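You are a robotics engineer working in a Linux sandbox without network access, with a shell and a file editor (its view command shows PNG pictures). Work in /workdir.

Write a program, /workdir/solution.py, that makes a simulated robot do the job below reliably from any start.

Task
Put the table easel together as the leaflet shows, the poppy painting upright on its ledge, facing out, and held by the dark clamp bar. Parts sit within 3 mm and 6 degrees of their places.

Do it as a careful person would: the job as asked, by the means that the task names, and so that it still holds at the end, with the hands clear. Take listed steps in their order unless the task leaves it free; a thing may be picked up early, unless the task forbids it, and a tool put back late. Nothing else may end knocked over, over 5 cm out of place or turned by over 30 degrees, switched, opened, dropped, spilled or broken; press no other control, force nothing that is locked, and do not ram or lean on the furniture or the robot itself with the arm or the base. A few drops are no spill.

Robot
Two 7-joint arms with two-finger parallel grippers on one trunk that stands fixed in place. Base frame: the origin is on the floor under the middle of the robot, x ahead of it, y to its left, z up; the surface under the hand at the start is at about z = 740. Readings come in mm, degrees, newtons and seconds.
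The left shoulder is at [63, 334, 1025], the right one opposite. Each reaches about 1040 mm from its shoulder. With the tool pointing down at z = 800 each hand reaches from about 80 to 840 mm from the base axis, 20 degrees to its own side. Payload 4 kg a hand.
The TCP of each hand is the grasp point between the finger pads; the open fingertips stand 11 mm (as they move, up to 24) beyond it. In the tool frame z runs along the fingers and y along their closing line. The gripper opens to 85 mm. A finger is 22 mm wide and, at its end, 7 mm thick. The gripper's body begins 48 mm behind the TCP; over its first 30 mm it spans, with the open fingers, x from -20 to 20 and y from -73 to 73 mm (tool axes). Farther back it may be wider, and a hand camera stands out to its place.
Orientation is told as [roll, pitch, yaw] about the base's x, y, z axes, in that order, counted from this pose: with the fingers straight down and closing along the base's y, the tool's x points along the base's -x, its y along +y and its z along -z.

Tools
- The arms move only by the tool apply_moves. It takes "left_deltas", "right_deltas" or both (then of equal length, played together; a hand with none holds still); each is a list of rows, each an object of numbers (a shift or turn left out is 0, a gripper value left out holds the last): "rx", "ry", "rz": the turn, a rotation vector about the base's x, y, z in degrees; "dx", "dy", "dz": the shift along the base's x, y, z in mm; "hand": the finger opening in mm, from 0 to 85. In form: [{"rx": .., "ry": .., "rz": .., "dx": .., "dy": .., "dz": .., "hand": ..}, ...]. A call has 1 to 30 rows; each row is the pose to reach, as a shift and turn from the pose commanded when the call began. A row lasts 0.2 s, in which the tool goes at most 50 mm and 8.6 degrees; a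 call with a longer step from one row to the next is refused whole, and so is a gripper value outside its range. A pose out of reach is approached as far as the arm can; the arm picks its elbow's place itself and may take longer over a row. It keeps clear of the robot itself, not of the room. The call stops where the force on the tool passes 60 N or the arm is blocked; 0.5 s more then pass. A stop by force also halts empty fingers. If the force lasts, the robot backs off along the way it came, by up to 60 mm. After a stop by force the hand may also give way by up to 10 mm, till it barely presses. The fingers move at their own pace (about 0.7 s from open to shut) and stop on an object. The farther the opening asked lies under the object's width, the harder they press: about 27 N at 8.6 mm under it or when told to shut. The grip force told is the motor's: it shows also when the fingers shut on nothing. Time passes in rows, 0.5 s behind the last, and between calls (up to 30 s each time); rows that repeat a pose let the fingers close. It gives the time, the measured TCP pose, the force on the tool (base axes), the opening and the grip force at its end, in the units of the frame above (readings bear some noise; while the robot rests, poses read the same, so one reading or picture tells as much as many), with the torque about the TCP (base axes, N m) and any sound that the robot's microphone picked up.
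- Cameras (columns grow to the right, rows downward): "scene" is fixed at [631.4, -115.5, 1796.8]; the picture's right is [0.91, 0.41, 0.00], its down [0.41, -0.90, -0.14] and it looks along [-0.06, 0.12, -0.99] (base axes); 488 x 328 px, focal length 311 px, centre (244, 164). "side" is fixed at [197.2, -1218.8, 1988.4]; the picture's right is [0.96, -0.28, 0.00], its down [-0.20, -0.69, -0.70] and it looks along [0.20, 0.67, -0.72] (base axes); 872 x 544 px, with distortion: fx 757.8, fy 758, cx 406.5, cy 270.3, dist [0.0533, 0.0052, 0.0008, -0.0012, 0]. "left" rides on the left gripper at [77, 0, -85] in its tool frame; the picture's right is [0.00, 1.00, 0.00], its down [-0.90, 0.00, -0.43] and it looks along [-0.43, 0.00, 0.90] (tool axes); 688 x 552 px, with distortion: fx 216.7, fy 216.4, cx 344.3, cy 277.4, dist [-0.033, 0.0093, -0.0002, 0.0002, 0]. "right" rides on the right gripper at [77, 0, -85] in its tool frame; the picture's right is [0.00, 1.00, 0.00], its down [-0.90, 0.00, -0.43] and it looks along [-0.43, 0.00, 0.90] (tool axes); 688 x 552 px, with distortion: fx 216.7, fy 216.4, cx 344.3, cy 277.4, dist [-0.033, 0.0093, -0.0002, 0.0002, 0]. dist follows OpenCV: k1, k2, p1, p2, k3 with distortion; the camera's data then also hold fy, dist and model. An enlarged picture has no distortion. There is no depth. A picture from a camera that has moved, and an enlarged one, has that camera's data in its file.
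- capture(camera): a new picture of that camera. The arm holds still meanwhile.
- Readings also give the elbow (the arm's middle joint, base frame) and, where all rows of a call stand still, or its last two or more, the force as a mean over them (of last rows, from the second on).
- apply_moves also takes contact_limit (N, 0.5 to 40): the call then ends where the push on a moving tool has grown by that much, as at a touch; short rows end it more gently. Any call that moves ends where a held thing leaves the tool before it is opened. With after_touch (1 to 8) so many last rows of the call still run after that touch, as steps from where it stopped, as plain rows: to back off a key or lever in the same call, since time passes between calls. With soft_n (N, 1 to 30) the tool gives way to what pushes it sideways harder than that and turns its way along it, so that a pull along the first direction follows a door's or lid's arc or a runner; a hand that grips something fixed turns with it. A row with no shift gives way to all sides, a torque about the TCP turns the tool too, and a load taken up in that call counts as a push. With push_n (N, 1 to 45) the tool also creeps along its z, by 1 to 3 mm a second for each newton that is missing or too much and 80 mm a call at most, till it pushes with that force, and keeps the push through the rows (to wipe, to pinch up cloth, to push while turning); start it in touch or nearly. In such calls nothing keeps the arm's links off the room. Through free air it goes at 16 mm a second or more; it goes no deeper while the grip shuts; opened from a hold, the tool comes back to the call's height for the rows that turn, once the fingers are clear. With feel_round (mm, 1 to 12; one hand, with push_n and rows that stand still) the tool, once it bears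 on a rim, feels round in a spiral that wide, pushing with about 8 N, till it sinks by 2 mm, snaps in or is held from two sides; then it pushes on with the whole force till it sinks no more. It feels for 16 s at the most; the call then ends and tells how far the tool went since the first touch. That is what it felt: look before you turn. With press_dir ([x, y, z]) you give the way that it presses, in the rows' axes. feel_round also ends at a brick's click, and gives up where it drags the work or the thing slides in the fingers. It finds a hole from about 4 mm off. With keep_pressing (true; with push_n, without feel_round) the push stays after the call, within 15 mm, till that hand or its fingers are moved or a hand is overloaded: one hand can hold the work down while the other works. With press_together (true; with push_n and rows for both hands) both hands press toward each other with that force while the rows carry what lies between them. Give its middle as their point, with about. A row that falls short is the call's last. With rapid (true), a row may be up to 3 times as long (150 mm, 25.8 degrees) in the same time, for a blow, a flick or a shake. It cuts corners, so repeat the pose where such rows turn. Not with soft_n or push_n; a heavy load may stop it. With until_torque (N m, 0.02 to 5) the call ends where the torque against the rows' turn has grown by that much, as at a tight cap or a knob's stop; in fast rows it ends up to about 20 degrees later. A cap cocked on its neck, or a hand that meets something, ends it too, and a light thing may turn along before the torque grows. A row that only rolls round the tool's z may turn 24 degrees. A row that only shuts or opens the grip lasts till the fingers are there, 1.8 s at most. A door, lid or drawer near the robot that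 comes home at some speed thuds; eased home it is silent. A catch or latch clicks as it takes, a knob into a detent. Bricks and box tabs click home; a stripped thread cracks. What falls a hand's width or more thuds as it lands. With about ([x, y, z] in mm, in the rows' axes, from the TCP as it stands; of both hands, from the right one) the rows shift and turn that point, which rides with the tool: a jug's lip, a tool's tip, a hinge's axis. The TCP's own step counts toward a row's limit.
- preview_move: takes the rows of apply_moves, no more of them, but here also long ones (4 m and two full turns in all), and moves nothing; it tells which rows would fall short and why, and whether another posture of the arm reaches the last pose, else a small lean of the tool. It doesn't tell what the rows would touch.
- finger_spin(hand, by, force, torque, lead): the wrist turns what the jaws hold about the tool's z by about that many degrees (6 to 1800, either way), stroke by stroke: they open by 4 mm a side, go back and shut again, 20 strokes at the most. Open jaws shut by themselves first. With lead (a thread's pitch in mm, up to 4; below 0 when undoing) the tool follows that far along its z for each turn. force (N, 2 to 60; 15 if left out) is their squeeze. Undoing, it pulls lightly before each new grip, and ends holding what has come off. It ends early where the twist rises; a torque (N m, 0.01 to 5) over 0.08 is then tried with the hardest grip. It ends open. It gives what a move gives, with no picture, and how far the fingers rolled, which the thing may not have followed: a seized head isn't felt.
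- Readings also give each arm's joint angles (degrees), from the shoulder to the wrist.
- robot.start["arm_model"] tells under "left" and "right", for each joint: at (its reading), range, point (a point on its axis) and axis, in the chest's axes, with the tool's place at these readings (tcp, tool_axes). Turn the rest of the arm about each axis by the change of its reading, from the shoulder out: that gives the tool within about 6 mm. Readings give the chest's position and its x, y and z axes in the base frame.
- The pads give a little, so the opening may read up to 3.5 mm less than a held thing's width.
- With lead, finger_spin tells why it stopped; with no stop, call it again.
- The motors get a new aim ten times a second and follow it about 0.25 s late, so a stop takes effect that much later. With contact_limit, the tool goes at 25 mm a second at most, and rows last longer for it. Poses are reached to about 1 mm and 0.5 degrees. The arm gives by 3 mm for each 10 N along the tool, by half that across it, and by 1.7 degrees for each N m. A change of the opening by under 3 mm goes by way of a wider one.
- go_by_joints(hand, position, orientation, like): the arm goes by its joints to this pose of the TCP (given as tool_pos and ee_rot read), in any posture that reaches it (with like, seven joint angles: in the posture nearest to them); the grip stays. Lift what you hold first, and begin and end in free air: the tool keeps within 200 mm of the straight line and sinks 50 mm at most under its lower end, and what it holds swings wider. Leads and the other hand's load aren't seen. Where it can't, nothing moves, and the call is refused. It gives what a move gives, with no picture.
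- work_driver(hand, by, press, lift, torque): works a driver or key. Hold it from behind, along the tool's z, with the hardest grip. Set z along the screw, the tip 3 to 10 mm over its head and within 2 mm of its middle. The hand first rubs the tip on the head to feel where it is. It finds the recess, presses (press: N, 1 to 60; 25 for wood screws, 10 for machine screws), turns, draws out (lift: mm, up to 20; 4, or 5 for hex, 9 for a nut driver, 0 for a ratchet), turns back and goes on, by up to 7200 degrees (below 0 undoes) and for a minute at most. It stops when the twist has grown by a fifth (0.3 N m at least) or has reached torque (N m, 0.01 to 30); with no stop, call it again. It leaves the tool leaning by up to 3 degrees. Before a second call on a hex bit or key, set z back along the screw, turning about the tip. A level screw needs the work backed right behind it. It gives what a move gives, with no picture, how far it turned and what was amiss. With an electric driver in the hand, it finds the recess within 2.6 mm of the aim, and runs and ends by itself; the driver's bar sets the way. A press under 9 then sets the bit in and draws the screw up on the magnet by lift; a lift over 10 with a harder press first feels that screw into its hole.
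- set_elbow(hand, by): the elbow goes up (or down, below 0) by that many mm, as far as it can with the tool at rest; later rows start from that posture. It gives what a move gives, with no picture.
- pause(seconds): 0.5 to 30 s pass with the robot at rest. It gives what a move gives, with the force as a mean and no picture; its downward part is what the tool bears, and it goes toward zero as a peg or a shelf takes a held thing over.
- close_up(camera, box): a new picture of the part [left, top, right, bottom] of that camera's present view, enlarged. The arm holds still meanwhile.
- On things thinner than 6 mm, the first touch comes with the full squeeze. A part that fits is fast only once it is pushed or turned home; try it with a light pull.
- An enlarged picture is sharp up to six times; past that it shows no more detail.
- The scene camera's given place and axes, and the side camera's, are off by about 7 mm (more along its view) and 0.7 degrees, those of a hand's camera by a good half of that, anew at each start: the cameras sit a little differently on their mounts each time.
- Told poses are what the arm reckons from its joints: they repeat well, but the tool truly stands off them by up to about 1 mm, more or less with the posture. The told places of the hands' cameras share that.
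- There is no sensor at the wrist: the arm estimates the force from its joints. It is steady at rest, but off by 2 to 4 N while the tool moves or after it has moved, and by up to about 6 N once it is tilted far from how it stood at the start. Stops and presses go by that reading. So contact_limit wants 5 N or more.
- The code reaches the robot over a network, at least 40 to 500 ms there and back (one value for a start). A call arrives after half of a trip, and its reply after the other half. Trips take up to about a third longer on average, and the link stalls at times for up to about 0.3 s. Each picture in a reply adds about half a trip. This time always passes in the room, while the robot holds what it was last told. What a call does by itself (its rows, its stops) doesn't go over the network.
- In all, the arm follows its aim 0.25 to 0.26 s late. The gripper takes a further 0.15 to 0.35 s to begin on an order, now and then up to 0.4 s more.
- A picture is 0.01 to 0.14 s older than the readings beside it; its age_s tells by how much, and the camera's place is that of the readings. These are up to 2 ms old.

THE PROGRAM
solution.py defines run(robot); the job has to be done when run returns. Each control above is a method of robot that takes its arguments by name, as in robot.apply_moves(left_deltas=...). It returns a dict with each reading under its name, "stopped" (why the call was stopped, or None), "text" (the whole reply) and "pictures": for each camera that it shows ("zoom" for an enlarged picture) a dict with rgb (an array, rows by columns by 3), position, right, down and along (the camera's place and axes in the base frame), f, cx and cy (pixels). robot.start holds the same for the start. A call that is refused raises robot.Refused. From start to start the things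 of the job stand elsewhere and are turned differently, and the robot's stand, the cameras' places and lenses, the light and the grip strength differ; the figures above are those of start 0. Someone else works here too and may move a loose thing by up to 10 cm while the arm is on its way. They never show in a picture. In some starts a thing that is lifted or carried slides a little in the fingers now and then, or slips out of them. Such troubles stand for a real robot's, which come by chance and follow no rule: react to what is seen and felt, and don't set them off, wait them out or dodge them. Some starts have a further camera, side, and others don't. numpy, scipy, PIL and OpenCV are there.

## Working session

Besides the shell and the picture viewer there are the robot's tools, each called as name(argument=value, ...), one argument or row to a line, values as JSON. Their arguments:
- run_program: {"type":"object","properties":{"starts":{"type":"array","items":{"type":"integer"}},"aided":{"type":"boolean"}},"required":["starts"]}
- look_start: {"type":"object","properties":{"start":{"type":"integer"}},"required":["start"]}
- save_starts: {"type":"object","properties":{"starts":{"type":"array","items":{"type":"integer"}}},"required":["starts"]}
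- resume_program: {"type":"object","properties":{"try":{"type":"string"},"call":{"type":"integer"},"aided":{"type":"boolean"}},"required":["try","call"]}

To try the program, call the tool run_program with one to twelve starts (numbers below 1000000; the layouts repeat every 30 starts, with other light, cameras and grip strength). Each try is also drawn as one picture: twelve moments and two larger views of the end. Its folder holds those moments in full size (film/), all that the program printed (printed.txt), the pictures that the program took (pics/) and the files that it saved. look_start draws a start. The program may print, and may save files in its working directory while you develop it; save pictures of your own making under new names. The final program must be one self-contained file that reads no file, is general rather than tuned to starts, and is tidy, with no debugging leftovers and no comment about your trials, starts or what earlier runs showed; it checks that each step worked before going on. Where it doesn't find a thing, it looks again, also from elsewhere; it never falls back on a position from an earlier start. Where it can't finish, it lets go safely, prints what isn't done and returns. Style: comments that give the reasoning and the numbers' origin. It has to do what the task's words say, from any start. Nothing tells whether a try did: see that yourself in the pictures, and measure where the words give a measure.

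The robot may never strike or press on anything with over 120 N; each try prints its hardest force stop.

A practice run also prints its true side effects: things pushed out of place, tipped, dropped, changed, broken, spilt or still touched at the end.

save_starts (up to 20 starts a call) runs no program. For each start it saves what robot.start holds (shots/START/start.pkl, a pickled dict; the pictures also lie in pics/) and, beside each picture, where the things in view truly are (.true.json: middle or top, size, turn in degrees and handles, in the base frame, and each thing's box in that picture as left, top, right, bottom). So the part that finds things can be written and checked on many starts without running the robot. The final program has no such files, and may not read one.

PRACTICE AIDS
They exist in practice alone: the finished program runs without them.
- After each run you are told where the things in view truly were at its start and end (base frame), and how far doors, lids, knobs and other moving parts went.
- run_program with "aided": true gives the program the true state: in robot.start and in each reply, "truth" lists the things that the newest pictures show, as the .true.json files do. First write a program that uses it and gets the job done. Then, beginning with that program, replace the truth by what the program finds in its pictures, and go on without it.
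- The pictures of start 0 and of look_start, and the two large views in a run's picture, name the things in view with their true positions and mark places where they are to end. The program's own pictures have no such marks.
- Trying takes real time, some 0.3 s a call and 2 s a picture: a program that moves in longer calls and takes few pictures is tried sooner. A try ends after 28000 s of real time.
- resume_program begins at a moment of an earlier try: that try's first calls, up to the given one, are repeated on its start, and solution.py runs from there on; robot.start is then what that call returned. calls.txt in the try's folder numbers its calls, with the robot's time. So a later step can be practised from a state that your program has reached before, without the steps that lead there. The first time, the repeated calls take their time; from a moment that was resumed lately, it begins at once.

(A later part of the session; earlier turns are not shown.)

run_program(
  starts=[5,6,7,9,10,11,12,13],
  aided=true,
)

```text
start 5: the program ran to its end; ended at 1980 s after 812 calls; force stops 0; side effects: none; picture: runs/030_start5/film.png
truly, at the start (base frame, mm): easel post middle [420.0, 219.0, 763.0], turned 91.0 degrees; easel peg middle [415.0, 16.0, 755.0], turned -164.0 degrees; easel post middle [420.0, -289.0, 763.0], turned 89.0 degrees; easel peg middle [415.0, -86.0, 755.0], turned -164.0 degrees; easel ledge middle [492.0, 220.0, 770.0], turned -90.0 degrees; poppy painting middle [565.0, -275.0, 808.0], turned -90.0 degrees; dark clamp bar middle [614.0, 216.0, 763.0], turned -66.0 degrees; easel top rail middle [363.0, -316.0, 752.0], turned 91.0 degrees; easel base middle [525.0, -35.0, 767.0], turned -90.0 degrees;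 table easel drawing board middle [520.0, -35.0, 751.0], turned -90.0 degrees; table easel leaflet middle [810.0, -93.0, 873.0], turned -85.0 degrees
truly, at the end (base frame, mm): easel post middle [524.0, 25.0, 881.0], turned 90.0 degrees; easel peg middle [525.0, 33.0, 813.0], turned 166.0 degrees; easel post middle [524.0, -95.0, 881.0], turned 90.0 degrees; easel peg middle [525.0, -105.0, 813.0], turned 13.0 degrees; easel ledge middle [509.0, -35.0, 834.0], turned -90.0 degrees; poppy painting middle [498.0, -36.0, 893.0], turned -90.0 degrees; dark clamp bar middle [512.0, -32.0, 998.0], turned -90.0 degrees; easel top rail middle [363.0, -316.0, 752.0], turned 90.0 degrees
e right peg: it isn't home.
The clamp bar: it catches on an edge.
The left post: there is no way to take it.
The left post: it isn't to be found.
The left post: it isn't to be found.
The left post: it isn't to be found.
The left post: it isn't to be found.
The left post: it isn't to be found.
The left post: it isn't to be found.
The left post: it isn't to be found.
Not done: left post, right post, left peg, ledge, clamp bar, top rail (8 tries at the left post came to nothing).
cpu 967 real 3711

start 6: the program ran to its end; ended at 634 s after 350 calls; force stops 0; side effects: none; picture: runs/030_start6/film.png
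truly, at the start (base frame, mm): easel post middle [320.0, 169.0, 763.0], turned 85.0 degrees; easel peg middle [315.0, -34.0, 755.0], turned -164.0 degrees; easel post middle [320.0, -339.0, 763.0], turned 94.0 degrees; easel peg middle [315.0, -136.0, 755.0], turned -164.0 degrees; easel ledge middle [392.0, 170.0, 770.0], turned -90.0 degrees; poppy painting middle [465.0, -325.0, 808.0], turned -90.0 degrees; dark clamp bar middle [507.0, 227.0, 763.0], turned 108.0 degrees; easel top rail middle [529.0, -374.0, 755.0], turned -65.0 degrees; easel base middle [425.0, -85.0, 767.0], turned -90.0 degrees; table easel drawing board middle [420.0, -85.0, 751.0], turned -90.0 degrees; table easel leaflet middle [706.0, -47.0, 873.0], turned -84.0 degrees
truly, at the end (base frame, mm): easel post middle [423.0, -24.0, 881.0], turned 90.0 degrees; easel peg middle [425.0, -16.0, 813.0], turned 13.0 degrees; easel post middle [423.0, -144.0, 881.0], turned 90.0 degrees; easel peg middle [424.0, -153.0, 813.0], turned 169.0 degrees; easel ledge middle [408.0, -85.0, 833.0], turned -90.0 degrees; poppy painting middle [397.0, -85.0, 893.0], turned -90.0 degrees; dark clamp bar middle [416.0, -84.0, 960.0], turned -90.0 degrees; easel top rail middle [421.0, -84.0, 999.0], turned -90.0 degrees
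The easel is together, and all its parts were seen in their places.
cpu 176 real 1627

start 7: the program ran to its end; ended at 661 s after 349 calls; force stops 0; side effects: none; picture: runs/030_start7/film.png
truly, at the start (base frame, mm): easel post middle [420.0, 369.0, 763.0], turned 87.0 degrees; easel peg middle [415.0, 166.0, 755.0], turned -164.0 degrees; easel post middle [420.0, -139.0, 763.0], turned 92.0 degrees; easel peg middle [415.0, 64.0, 755.0], turned -164.0 degrees; easel ledge middle [492.0, 370.0, 770.0], turned -90.0 degrees; poppy painting middle [565.0, -125.0, 808.0], turned -90.0 degrees; dark clamp bar middle [630.0, 394.0, 760.0], turned 65.0 degrees; easel top rail middle [507.0, -139.0, 760.0], turned -105.0 degrees; easel base middle [525.0, 115.0, 767.0], turned -90.0 degrees; table easel drawing board middle [520.0, 115.0, 751.0], turned -90.0 degrees
truly, at the end (base frame, mm): easel post middle [524.0, 176.0, 881.0], turned 90.0 degrees; easel peg middle [525.0, 185.0, 813.0], turned 165.0 degrees; easel post middle [523.0, 56.0, 881.0], turned 90.0 degrees; easel peg middle [525.0, 47.0, 813.0], turned 14.0 degrees; easel ledge middle [509.0, 116.0, 834.0], turned -90.0 degrees; poppy painting middle [498.0, 115.0, 893.0], turned -90.0 degrees; dark clamp bar middle [516.0, 116.0, 960.0], turned -90.0 degrees; easel top rail middle [522.0, 116.0, 999.0], turned -90.0 degrees; easel base middle [525.0, 116.0, 767.0], turned -90.0 degrees
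The easel is together, and all its parts were seen in their places.
cpu 156 real 1547

start 9: the program ran to its end; ended at 301 s after 162 calls; force stops 0; side effects: none; picture: runs/030_start9/film.png
truly, at the start (base frame, mm): easel post middle [420.0, 369.0, 763.0], turned 84.0 degrees; easel peg middle [415.0, 166.0, 755.0], turned -164.0 degrees; easel post middle [420.0, -139.0, 763.0], turned 95.0 degrees; easel peg middle [415.0, 64.0, 755.0], turned -164.0 degrees; easel ledge middle [492.0, 370.0, 770.0], turned -90.0 degrees; poppy painting middle [565.0, -125.0, 808.0], turned -90.0 degrees; dark clamp bar middle [657.0, 386.0, 759.0], turned 167.0 degrees; easel top rail middle [348.0, -92.0, 747.0], turned 92.0 degrees; easel base middle [525.0, 115.0, 767.0], turned -90.0 degrees; table easel drawing board middle [520.0, 115.0, 751.0], turned -90.0 degrees
truly, at the end (base frame, mm): easel post middle [525.0, 175.0, 881.0], turned 90.0 degrees; easel peg middle [415.0, 166.0, 755.0], turned -164.0 degrees; easel post middle [525.0, 55.0, 881.0], turned 90.0 degrees; easel peg middle [415.0, 64.0, 755.0], turned -164.0 degrees; easel ledge middle [492.0, 370.0, 770.0], turned -90.0 degrees; poppy painting middle [565.0, -125.0, 808.0], turned -90.0 degrees; dark clamp bar middle [657.0, 386.0, 759.0], turned 167.0 degrees; easel top rail middle [348.0, -92.0, 747.0], turned 92.0 degrees; easel base middle [525.0, 115.0, 767.0], turned -90.0 degrees
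The left peg: there is no way to take it.
The left peg: there is no way to take it.
The left peg: there is no way to take it.
The left peg: there is no way to take it.
The left peg: there is no way to take it.
The left peg: there is no way to take it.
The left peg: there is no way to take it.
The left peg: there is no way to take it.
Not done: left peg, right peg, ledge, painting, clamp bar, top rail (8 tries at the left peg came to nothing).
cpu 121 real 968

start 10: the program ran to its end; ended at 632 s after 350 calls; force stops 0; side effects: none; picture: runs/030_start10/film.png
truly, at the start (base frame, mm): easel post middle [370.0, 219.0, 763.0], turned 85.0 degrees; easel peg middle [365.0, 16.0, 755.0], turned -164.0 degrees; easel post middle [370.0, -289.0, 763.0], turned 94.0 degrees; easel peg middle [365.0, -86.0, 755.0], turned -164.0 degrees; easel ledge middle [445.0, 319.0, 767.0], turned 87.0 degrees; poppy painting middle [515.0, -275.0, 808.0], turned -90.0 degrees; dark clamp bar middle [625.0, 239.0, 759.0], turned -174.0 degrees; easel top rail middle [430.0, -285.0, 763.0], turned -90.0 degrees; easel base middle [475.0, -35.0, 767.0], turned -90.0 degrees; table easel drawing board middle [470.0, -35.0, 751.0], turned -90.0 degrees; table easel leaflet middle [755.0, -58.0, 873.0], turned -91.0 degrees
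truly, at the end (base frame, mm): easel post middle [473.0, 27.0, 881.0], turned 90.0 degrees; easel peg middle [475.0, 35.0, 813.0], turned 13.0 degrees; easel post middle [473.0, -93.0, 881.0], turned 90.0 degrees; easel peg middle [474.0, -102.0, 813.0], turned 168.0 degrees; easel ledge middle [458.0, -33.0, 833.0], turned -90.0 degrees; poppy painting middle [447.0, -32.0, 893.0], turned -90.0 degrees; dark clamp bar middle [466.0, -33.0, 960.0], turned -90.0 degrees; easel top rail middle [471.0, -33.0, 999.0], turned -90.0 degrees
The easel is together, and all its parts were seen in their places.
cpu 143 real 1573

start 11: the program ran to its end; ended at 367 s after 180 calls; force stops 0; side effects: none; picture: runs/030_start11/film.png
truly, at the start (base frame, mm): easel post middle [320.0, 219.0, 763.0], turned 86.0 degrees; easel peg middle [315.0, 16.0, 755.0], turned -164.0 degrees; easel post middle [320.0, -289.0, 763.0], turned 94.0 degrees; easel peg middle [315.0, -86.0, 755.0], turned -164.0 degrees; easel ledge middle [392.0, 220.0, 770.0], turned -90.0 degrees; poppy painting middle [465.0, -275.0, 808.0], turned -90.0 degrees; dark clamp bar middle [556.0, 232.0, 759.0], turned 6.0 degrees; easel top rail middle [376.0, -348.0, 763.0], turned 98.0 degrees; easel base middle [425.0, -35.0, 767.0], turned -90.0 degrees; table easel drawing board middle [420.0, -35.0, 751.0], turned -90.0 degrees; table easel leaflet middle [693.0, -97.0, 873.0], turned -87.0 degrees
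truly, at the end (base frame, mm): easel post middle [425.0, 25.0, 881.0], turned 89.0 degrees; easel peg middle [315.0, 16.0, 755.0], turned -164.0 degrees; easel post middle [425.0, -95.0, 881.0], turned 90.0 degrees; easel peg middle [315.0, -86.0, 755.0], turned -164.0 degrees; easel ledge middle [392.0, 220.0, 770.0], turned -90.0 degrees; poppy painting middle [465.0, -275.0, 808.0], turned -90.0 degrees; dark clamp bar middle [556.0, 232.0, 759.0], turned 6.0 degrees; easel top rail middle [376.0, -348.0, 763.0], turned 98.0 degrees
st: it slipped out of the fingers.
The left peg: there is no way to take it.
The left peg: there is no way to take it.
The left peg: there is no way to take it.
The left peg: there is no way to take it.
The left peg: there is no way to take it.
The left peg: there is no way to take it.
The left peg: there is no way to take it.
The left peg: there is no way to take it.
Not done: left peg, right peg, ledge, painting, clamp bar, top rail (8 tries at the left peg came to nothing).
cpu 128 real 1008

start 12: the program ran to its end; ended at 798 s after 421 calls; force stops 0; side effects: none; picture: runs/030_start12/film.png
truly, at the start (base frame, mm): easel post middle [470.0, 319.0, 763.0], turned 87.0 degrees; easel peg middle [465.0, 116.0, 755.0], turned -164.0 degrees; easel post middle [470.0, -189.0, 763.0], turned 92.0 degrees; easel peg middle [465.0, 14.0, 755.0], turned -164.0 degrees; easel ledge middle [542.0, 320.0, 770.0], turned -90.0 degrees; poppy painting middle [615.0, -175.0, 808.0], turned -90.0 degrees; dark clamp bar middle [685.0, 355.0, 763.0], turned 95.0 degrees; easel top rail middle [537.0, -273.0, 761.0], turned 86.0 degrees; easel base middle [575.0, 65.0, 767.0], turned -90.0 degrees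; table easel drawing board middle [570.0, 65.0, 751.0], turned -90.0 degrees
truly, at the end (base frame, mm): easel post middle [575.0, 124.0, 881.0], turned 90.0 degrees; easel peg middle [576.0, 133.0, 813.0], turned 176.0 degrees; easel post middle [575.0, 4.0, 881.0], turned 90.0 degrees; easel peg middle [576.0, -4.0, 813.0], turned 15.0 degrees; easel ledge middle [560.0, 65.0, 833.0], turned -90.0 degrees; poppy painting middle [549.0, 65.0, 893.0], turned -90.0 degrees; dark clamp bar middle [568.0, 64.0, 960.0], turned -90.0 degrees; easel top rail middle [573.0, 64.0, 999.0], turned 90.0 degrees
The left peg: there is no way to take it.
The left peg: there is no way to take it.
The left peg: there is no way to take it.
The left peg: there is no way to take it.
The left peg: there is no way to take it.
The left peg: there is no way to take it.
The left peg: there is no way to take it.
The left peg: there is no way to take it.
Not done: left peg (8 tries at the left peg came to nothing).
cpu 210 real 1731

start 13: the program ran to its end; ended at 342 s after 162 calls; force stops 0; side effects: none; picture: runs/030_start13/film.png
truly, at the start (base frame, mm): easel post middle [420.0, 219.0, 763.0], turned 86.0 degrees; easel peg middle [415.0, 16.0, 755.0], turned -164.0 degrees; easel post middle [420.0, -289.0, 763.0], turned 94.0 degrees; easel peg middle [415.0, -86.0, 755.0], turned -164.0 degrees; easel ledge middle [492.0, 220.0, 770.0], turned -90.0 degrees; poppy painting middle [565.0, -275.0, 808.0], turned -90.0 degrees; dark clamp bar middle [677.0, 240.0, 759.0], turned -2.0 degrees; easel top rail middle [480.0, -285.0, 763.0], turned -90.0 degrees; easel base middle [525.0, -35.0, 767.0], turned -90.0 degrees; table easel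 drawing board middle [520.0, -35.0, 751.0], turned -90.0 degrees; table easel leaflet middle [832.0, -106.0, 873.0], turned -84.0 degrees
truly, at the end (base frame, mm): easel post middle [525.0, 25.0, 881.0], turned 90.0 degrees; easel peg middle [415.0, 16.0, 755.0], turned -164.0 degrees; easel post middle [525.0, -95.0, 881.0], turned 89.0 degrees; easel peg middle [415.0, -86.0, 755.0], turned -164.0 degrees; easel ledge middle [492.0, 220.0, 770.0], turned -90.0 degrees; poppy painting middle [565.0, -275.0, 808.0], turned -90.0 degrees; dark clamp bar middle [677.0, 240.0, 759.0], turned -2.0 degrees; easel top rail middle [480.0, -285.0, 763.0], turned -90.0 degrees
The left peg: there is no way to take it.
The left peg: there is no way to take it.
The left peg: there is no way to take it.
The left peg: there is no way to take it.
The left peg: there is no way to take it.
The left peg: there is no way to take it.
The left peg: there is no way to take it.
The left peg: there is no way to take it.
Not done: left peg, right peg, ledge, painting, clamp bar, top rail (8 tries at the left peg came to nothing).
cpu 108 real 947
```

```bash
cd /workdir; cat > tools/f.sh <<'EOF'
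#!/bin/bash
sed 's/J \[[^]]*\]//; s/; the commanded.*//; s/np.float64//g; s/array//g; s/np\.//g; s/  */ /g' | cut -c1-${1:-180}
EOF
chmod +x tools/f.sh; for s in 9 11 13; do echo == $s; grep ' peg\|^aside\|^The' runs/030_start$s/dev.txt | head -16 | tools/f.sh; done; echo == 12; grep -B10 -m1 'CHECK \[' runs/030_start12/dev.txt | tools/f.sh 300
```

```text
== 9
 cand peg [414.9 65.41 756.43] 1.0 38 0.6
 cand peg [414.55 167.86 752.37] 0.98 178 -2.7
 cand peg [411.72 63.8 749.16] 0.92 89 -4.0
 cand peg [417.47 62.85 745.43] 0.92 74 -4.3
found peg [414.55 167.86 752.37] [ 1.12 -3.31 -0.57] (0.98, 178) err [-0.45 1.86 -2.63]
 cand peg [414.9 65.41 756.43] 1.0 38 0.6
 cand peg [411.72 63.8 749.16] 0.92 89 -4.0
 cand peg [417.47 62.85 745.43] 0.92 74 -4.3
 cand peg [414.52 167.85 752.37] 0.98 178 -2.7
found peg [414.52 167.85 752.37] [ 0.93 1.08 -0.54] (0.98, 178) err [-0.48 1.85 -2.63]
aside [35. 0. 0. 0. 0. 0.]
The left peg: there is no way to take it.
review peg [414.54 169.04 755.07] [-0.15 0.02 -0.91] (0.98, 151) err [-0.46 3.04 0.07]
review peg [414.69 168.99 753.25] [ 0.9 1.07 -0.99] (1.0, 98) err [-0.31 2.99 -1.75]
aside [35. 0. 0. 0. 0. 0.]
The left peg: there is no way to take it.
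== 11
 cand peg [314.78 -85.66 755.22] 0.93 186 -0.9
 cand peg [314.67 16.86 756.11] 0.94 189 -0.2
 cand peg [312.85 17.21 757.21] 0.81 185 -1.7
 cand peg [312.92 -85.48 759.05] 0.78 194 1.1
found peg [314.67 16.86 756.11] [-0.52 1.72 -0.05] (0.94, 189) err [-0.33 0.86 1.11]
 cand peg [314.78 -85.66 755.22] 0.93 186 -0.9
 cand peg [312.92 -85.48 759.05] 0.78 194 1.1
 cand peg [318.43 -86.41 748.41] 0.88 89 -4.0
 cand peg [314.73 16.84 756.24] 0.96 166 -0.2
found peg [314.73 16.84 756.24] [-0.61 2.96 0.27] (0.96, 166) err [-0.27 0.84 1.24]
The right post: it slipped out of the fingers.
review peg [314.67 16.86 756.11] [-0.52 1.72 -0.05] (0.0, 0) err [-0.33 0.86 1.11]
review peg [314.73 16.84 756.24] [-0.61 2.96 0.27] (0.0, 0) err [-0.27 0.84 1.24]
aside [-24.75 24.75 0. 0. 0. 0. ]
The left peg: there is no way to take it.
review peg [314.9 16.38 755.95] [ 0.22 0.1 -0.39] (1.0, 134) err [-0.1 0.38 0.95]
== 13
 cand peg [416.09 -86.17 751.67] 0.93 176 -1.9
 cand peg [416.05 16.73 751.81] 0.99 182 -2.1
 cand peg [412.75 -87.39 746.11] 0.87 111 -4.0
 cand peg [413.08 17.31 750.6 ] 0.83 172 -4.0
found peg [416.05 16.73 751.81] [-0.66 -3.27 -0.59] (0.99, 182) err [ 1.05 0.73 -3.19]
 cand peg [416.09 -86.17 751.67] 0.93 176 -1.9
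 cand peg [412.75 -87.39 746.11] 0.87 111 -4.0
 cand peg [416.21 16.66 752.18] 0.97 150 -1.7
 cand peg [491.02 57.93 741.7 ] 0.0 0 -4.0
found peg [416.21 16.66 752.18] [-0.68 -3.02 0.21] (0.97, 150) err [ 1.21 0.66 -2.82]
aside [35. 0. 0. 0. 0. 0.]
The left peg: there is no way to take it.
review peg [415.99 16.56 753.56] [ 0.18 -0.02 -0.66] (0.95, 191) err [ 0.99 0.56 -1.44]
review peg [415.93 16.55 752.5 ] [-0.8 -3. -1.13] (0.96, 135) err [ 0.93 0.55 -2.5 ]
aside [35. 0. 0. 0. 0. 0.]
The left peg: there is no way to take it.
== 12
 #347 t=641.2 l apply [372.1, 89.2, 1042.4] [17.3, 0.0, -120.0] F [-0.8, 0.9, 0.8] o 85.2 0.1 
 moved [-0.1 -0.07 0.08 0.04 0.08 0.01] base [575.98 64.6 766.65] [0.04 0.08 0.16] (0.97, 975) err [-0.02 0.6 -0.35]
 moved [ 0.2 0.63 -0.01 0.04 0.46 -1.1 ] post [574.6 122.93 880.67] [-0.79 -0.9 0.23] (0.93, 131) err [-0.4 -1.07 -0.33]
 moved [ 1. 0.89 -0.07 0.12 -0.15 0.08] post [574.41 4.64 881.24] [ 0.5 -0.83 0.94] (0.89, 106) err [-0.59 0.64 0.24]
 moved [0. 0. 0. 0. 0. 0.] peg [576.24 132.23 813.67] [-2.3 -0.76 -0.55] (0.0, 0) err [ 0.24 -0.77 0.67]
 moved [0. 0. 0. 0. 0. 0.] peg [576.8 -3.04 813.44] [ -0.34 4.98 -178.28] (0.0, 0) err [0.8 0.96 0.44]
 moved [ 0.06 0.34 0.67 0.29 -1.04 -0.13] ledge [559.44 64.88 833.42] [ 0.11 -3.74 0.14] (0.94, 908) err [-0.56 -0.12 0.42]
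 moved [-0.47 0.25 -0.11 0.02 -0.24 0.04] painting [548.66 65.48 893.05] [-0. 9. 0.13] (0.98, 540) err [-0.34 0.48 0.05]
 moved [ 0.04 1.12 0.87 -0.01 0.19 -0.11] clamp bar [567.08 63.76 960.37] [ 0. 1.4 -0.03] (0.96, 704) err [-0.92 -0.24 0.37]
 moved [ 0.14 0.38 0.1 -0.06 0.51 -0.06] top rail [572.65 64.01 999.47] [ 0. -0.84 -0.29] (0.94, 587) err [-0.35 0.01 0.47]
CHECK [('left post', True, 0.0, 3.6), ('right post', True, 0.7, 1.3), ('left peg', False, 3.2, 3.3), ('right peg', True, 1.3, 2.0), ('ledge', True, -0.5, 1.6), ('painting', True, 0.7, 1.3), ('clamp bar', True, -0.2, 0.6), ('top rail', True, 0.5, 0.7)]
```

```bash
cd /workdir && wc -l src/*.py tools/*.py && cat src/a_geom.py src/b_shapes.py
```

```text
    79 src/a_geom.py
   151 src/b_shapes.py
   296 src/c_vision.py
    89 src/d_kin.py
    89 src/dev_rec.py
   154 src/e_hand.py
   175 src/f_bench.py
   153 src/g_survey.py
   242 src/h_steps.py
   155 src/i_handling.py
   291 src/j_work.py
    78 src/probe_lib.py
    11 tools/build.py
    23 tools/dev.py
    86 tools/fake.py
    48 tools/meas.py
    10 tools/mont.py
    29 tools/replay.py
     8 tools/show.py
     4 tools/sub.py
  2171 total
import collections
import contextlib
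import functools
import itertools

import cv2
import numpy as np
from scipy.spatial import ConvexHull
from scipy.spatial.transform import Rotation
from scipy.stats import qmc

# ---------------------------------------------------------------------------
# Poses: 4x4 matrices in mm; angles in degrees
# ---------------------------------------------------------------------------


def unit(v):
    v = np.asarray(v, float)
    return v / np.maximum(np.linalg.norm(v, axis=-1, keepdims=True), 1e-12)


def pose(axes=np.eye(3), at=(0, 0, 0)):
    T = np.eye(4)
    T[:3, :3], T[:3, 3] = axes, at
    return T


def shift(x=0.0, y=0.0, z=0.0):
    return pose(at=(x, y, z))


def turn(x=0.0, y=0.0, z=0.0):
    """The turn by a rotation vector."""
    return pose(Rotation.from_rotvec([x, y, z], degrees=True).as_matrix())


def inv(T):
    return pose(T[:3, :3].T, -T[:3, :3].T @ T[:3, 3])


def apply(T, points):
    return np.asarray(points, float) @ T[:3, :3].T + T[:3, 3]


def rotvec(R):
    return Rotation.from_matrix(R).as_rotvec(degrees=True)


def gap(A, B):
    """Shift and rotation vector (base axes) that lead from pose A to pose B."""
    return np.r_[B[:3, 3] - A[:3, 3], rotvec(B[:3, :3] @ A[:3, :3].T)]


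def apart(A, B):
    """Distance and angle between two poses."""
    g = gap(A, B)
    return np.linalg.norm(g[:3]), np.linalg.norm(g[3:])


def moved(A, g):
    """The inverse of gap()."""
    return pose(turn(*g[3:])[:3, :3] @ A[:3, :3], A[:3, 3] + g[:3])


def between(A, B, mm, degrees):
    """Poses from A (left out) to B, in equal steps no longer than given."""
    dist, angle = apart(A, B)
    n = int(max(1, np.ceil(dist / mm), np.ceil(angle / degrees)))
    g = gap(A, B)
    return [moved(A, g * i / n) for i in range(1, n + 1)]


def through(poses, mm, degrees):
    return [T for A, B in zip(poses, poses[1:]) for T in between(A, B, mm, degrees)]


DOWN = pose(np.diag([-1.0, 1.0, -1.0]))  # the tool at roll = pitch = yaw = 0


# ---------------------------------------------------------------------------
# Shapes: unions of convex solids, for fitting pictures and for keeping clear
# ---------------------------------------------------------------------------

# The hand camera on its mount as told (tool frame; its x right, y down, z ahead).
MOUNT = shift(77, 0, -84.6) @ turn(y=-25.46) @ turn(z=90)


def box(x0, x1, y0, y1, z0, z1):
    return np.array(list(itertools.product((x0, x1), (y0, y1), (z0, z1))), float)


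def prism(outline, y0, y1):
    """An (x, z) outline drawn out along y."""
    return np.array([(x, y, z) for x, z in outline for y in (y0, y1)], float)


def circle(radius, x=0.0, z=0.0, sides=16):
    return [(x + radius * np.cos(a), z + radius * np.sin(a)) for a in np.arange(sides) * 2 * np.pi / sides]


class Shape:
    """Solids (each given by its corners), and the rims of holes: (corners, outward normal of the face)."""

    def __init__(self, solids, rims=(), spacing=2.5, rounding=0.0):
        self.solids, self.rims, self.planes = solids, rims, []
        self.corners = np.vstack(solids)
        self.middle = (self.corners.min(0) + self.corners.max(0)) / 2
        self.radius = np.linalg.norm(self.corners - self.middle, axis=1).max()
        edges = []  # two ends, the normals of the two faces, the solid's number, the edge's radius
        for k, (corners, radius) in enumerate(zip(solids, np.broadcast_to(rounding, len(solids)))):
            planes = np.unique(ConvexHull(corners).equations.round(5) + 0.0, axis=0)
            self.planes.append(planes)
            on = np.abs(corners @ planes[:, :3].T + planes[:, 3]) < 0.02
            for i, j in zip(*np.nonzero(np.triu(on.T.astype(int) @ on == 2, 1))):
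                edges.append((*corners[on[:, i] & on[:, j]], planes[i, :3], planes[j, :3], k, radius))
        for corners, normal in rims:
            for a, b in zip(corners, np.roll(corners, 1, 0)):
                edges.append((a, b, normal, unit(corners.mean(0) - (a + b) / 2), -1, 0.0))
        rows = []
        for number, (a, b, n1, n2, k, radius) in enumerate(edges):
            count = max(1, round(np.linalg.norm(b - a) / (spacing if k >= 0 else 1.5)))
            t = (np.arange(count)[:, None] + 0.5) / count
            rows.append(np.c_[a + t * (b - a), np.tile(np.r_[unit(b - a), n1, n2, k, radius, number], (count, 1))])
        rows = np.vstack(rows)
        self.cloud = rows[:, :3]
        # Where two solids meet there is no edge to be seen.
        for k, planes in enumerate(self.planes):
            inside = (rows[:, :3] @ planes[:, :3].T + planes[:, 3]).max(1) < 0.05
            rows = rows[~inside | (rows[:, 12] == k) | (rows[:, 12] < 0)]
        self.points, self.tangents, self.normal1, self.normal2 = (rows[:, i:i + 3] for i in (0, 3, 6, 9))
        self.is_rim, self.rounding, self.edge = rows[:, 12] < 0, rows[:, 13], rows[:, 14].astype(int)

    def distance(self, points):
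        """How far points lie outside (a lower bound; below 0 inside)."""
        return np.min([(planes[:, :3] @ points.T + planes[:, 3:]).max(0) for planes in self.planes], 0)

    def hides(self, points, eye, grown=0.0):
        """Which points it hides from the eye."""
        hidden = np.zeros(len(points), bool)
        for planes in self.planes:
            at_eye = (planes[:, :3] @ eye + planes[:, 3] - grown)[:, None]
            if at_eye.max() < 0:  # the camera's own housing
                continue
            at_point = planes[:, :3] @ points.T + planes[:, 3:] - grown
            slope = at_eye - at_point
            cut = -at_point / np.where(np.abs(slope) < 1e-9, 1e-9, slope)
            enter = np.where(slope <= -1e-9, cut, 0).max(0).clip(0, None)
            leave = np.where(slope > -1e-9, cut, 1).min(0).clip(None, 1)
            hidden |= enter < leave
        return hidden


def clearance(a, A, b, B, far=30.0):
    """The room between shape a at pose A and shape b at pose B; no more than far."""
    room = far
    for one, other, T in ((a, b, inv(B) @ A), (b, a, inv(A) @ B)):
        low, high = other.corners.min(0) - far, other.corners.max(0) + far
        corners = apply(T, one.corners)
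        if (corners.max(0) < low).any() or (corners.min(0) > high).any():
            return far
        points = apply(T, one.cloud)
        points = points[((points > low) & (points < high)).all(1)]
        if len(points):
            room = min(room, other.distance(points).min())
    return room


def mortises(half_x, half_y, *faces):
    """The rims of the two rectangular holes for the posts, on faces given as (z, +1 or -1)."""
    return [(np.array([(i * half_x, y + j * half_y, z) for i, j in ((-1, -1), (1, -1), (1, 1), (-1, 1))]),
             np.array([0.0, 0.0, way])) for y in (-POST_Y, POST_Y) for z, way in faces]


# The kit, as measured in calibrated close-ups. Each part's axes are those of the finished easel:
# x to its back, y to the robot's left, z up. The bars have their origin under the middle between
# their two holes, a post in its foot, a peg where head and shaft meet.
POST_Y = 60.0
HOLE_Z = 62.0  # a post's peg hole, above its foot
BASE = Shape([box(-20, 20, -90, 90, 0, 38), box(-75, 75, 90, 112, 0, 26), box(-75, 75, -112, -90, 0, 26)],
             mortises(10.3, 7.3, (38, 1)), rounding=[0.5, 2, 2])
POST = Shape([prism([(-10, 0), (10, 0), (10, 225), (6, 240), (-6, 240), (-10, 225)], -7, 7),
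              prism([(-6, 240), (6, 240), (6, 251), (2.5, 258), (-2.5, 258), (-6, 251)], -4, 4)],
             [(prism(circle(3.3, z=HOLE_Z), 7 * way, 0)[::2], np.array([0.0, way, 0.0])) for way in (-1, 1)],
             rounding=0.8)
PEG = Shape([np.vstack([prism(circle(7), 0, 16.5), prism(circle(5.5), 18, 0)[::2]]),
             np.vstack([prism(circle(3), -16.7, 0), prism(circle(1.8), -18, 0)[::2]])], spacing=1.2)
LEDGE = Shape([box(-47, 16, -105, 105, 0, 14), box(-28, 16, -80, 80, 14, 28),
               prism([(-47, 14), (-42, 14), (-42, 21), (-44, 25), (-47, 25)], -105, 105)],
              mortises(10.6, 7.6, (28, 1), (0, -1)), rounding=0.5)
CLAMP = Shape([box(-28, 16, -85, 85, 0, 22), box(-28, -24, -30, 30, -7, 0)],
              mortises(10.7, 7.7, (22, 1), (0, -1)), rounding=0.5)
RAIL = Shape([box(-12, 12, -80, 80, 0, 14)], mortises(6.5, 4.5, (14, 1), (0, -1)), rounding=0.5)
PAINTING = Shape([box(-5, 5, -90, 90, 0, 120)])
# The drawing board, from the middle of its top: the plate, four battens, the painting's stand, the pegs' cradles.
BOARD = Shape([box(-150, 150, -400, 400, -8, 0)]
              + [box(-125, end, y - 5, y + 5, 0, 8) for y, end in ((320, 100), (190, 100), (-190, -15), (-310, -15))]
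              + [box(x, x + 7, -300, -180, 0, 14) for x in (32.5, 50.5)]
              + [box(x, x + 3, y, y + 16, 0, 3) for x in (-114, -99) for y in (-68, 52)], spacing=5)
# Only to keep clear of, also from the board's top: the table, and the room behind the board in which
# the leaflet leans back (265 mm high, at 54 degrees).
TABLE = Shape([box(-400, 700, -800, 800, -60, -8)], spacing=200)
LEAFLET = Shape([prism([(160, -8), (352, 257), (480, -8)], -360, 360)], spacing=15)


def fingertip(opening):
    """How far the fingertips stand beyond the TCP: they swing on 57 mm links, from 11 mm when open."""
    return np.sqrt(57.15 ** 2 - (opening / 2 - 4.9) ** 2) - 33


@functools.lru_cache(None)
def hand_shape(opening):
    """The gripper with its camera and wrist, in the tool frame."""
    y, tip = opening / 2, fingertip(opening)
    knuckle = (57 + 0.13 * opening, -61 - 0.2 * opening)

    def link(outline, width):  # a (y, z) outline drawn out along x
        return prism(outline, -width / 2, width / 2)[:, [1, 0, 2]]

    finger = [box(-11, 11, y, y + 7, tip - 38, tip), box(-8, 8, y + 7, y + 12, tip - 40, tip - 7),
              link([(y + 2, tip - 38), (y + 14, tip - 38), (y + 32, tip - 48), knuckle,
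                    (knuckle[0] - 3, knuckle[1] - 8), (30, -86)], 28),
              link([(y + 2, tip - 52), (y + 14, tip - 58), (20, -84), (6, -78)], 39)]
    # The wrist widens in this model, to leave more room where it swings wider.
    wrist = np.array([(x, y, z) for radius, z in ((41, -95), (62, -340)) for x, y in circle(radius, sides=8)])
    camera = apply(MOUNT, box(-20, 20, -15, 15, -25, 4))
    return Shape(finger + [solid * (1, -1, 1) for solid in finger]
                 + [link([(-16, -48), (16, -48), (38, -76), (38, -95), (-38, -95), (-38, -76)], 32), wrist, camera,
                    box(30, 75, -46, 46, -165, -126), box(30, 75, -8, 8, -126, -98), box(-56, -30, -16, 16, -124, -84)], spacing=5)
```

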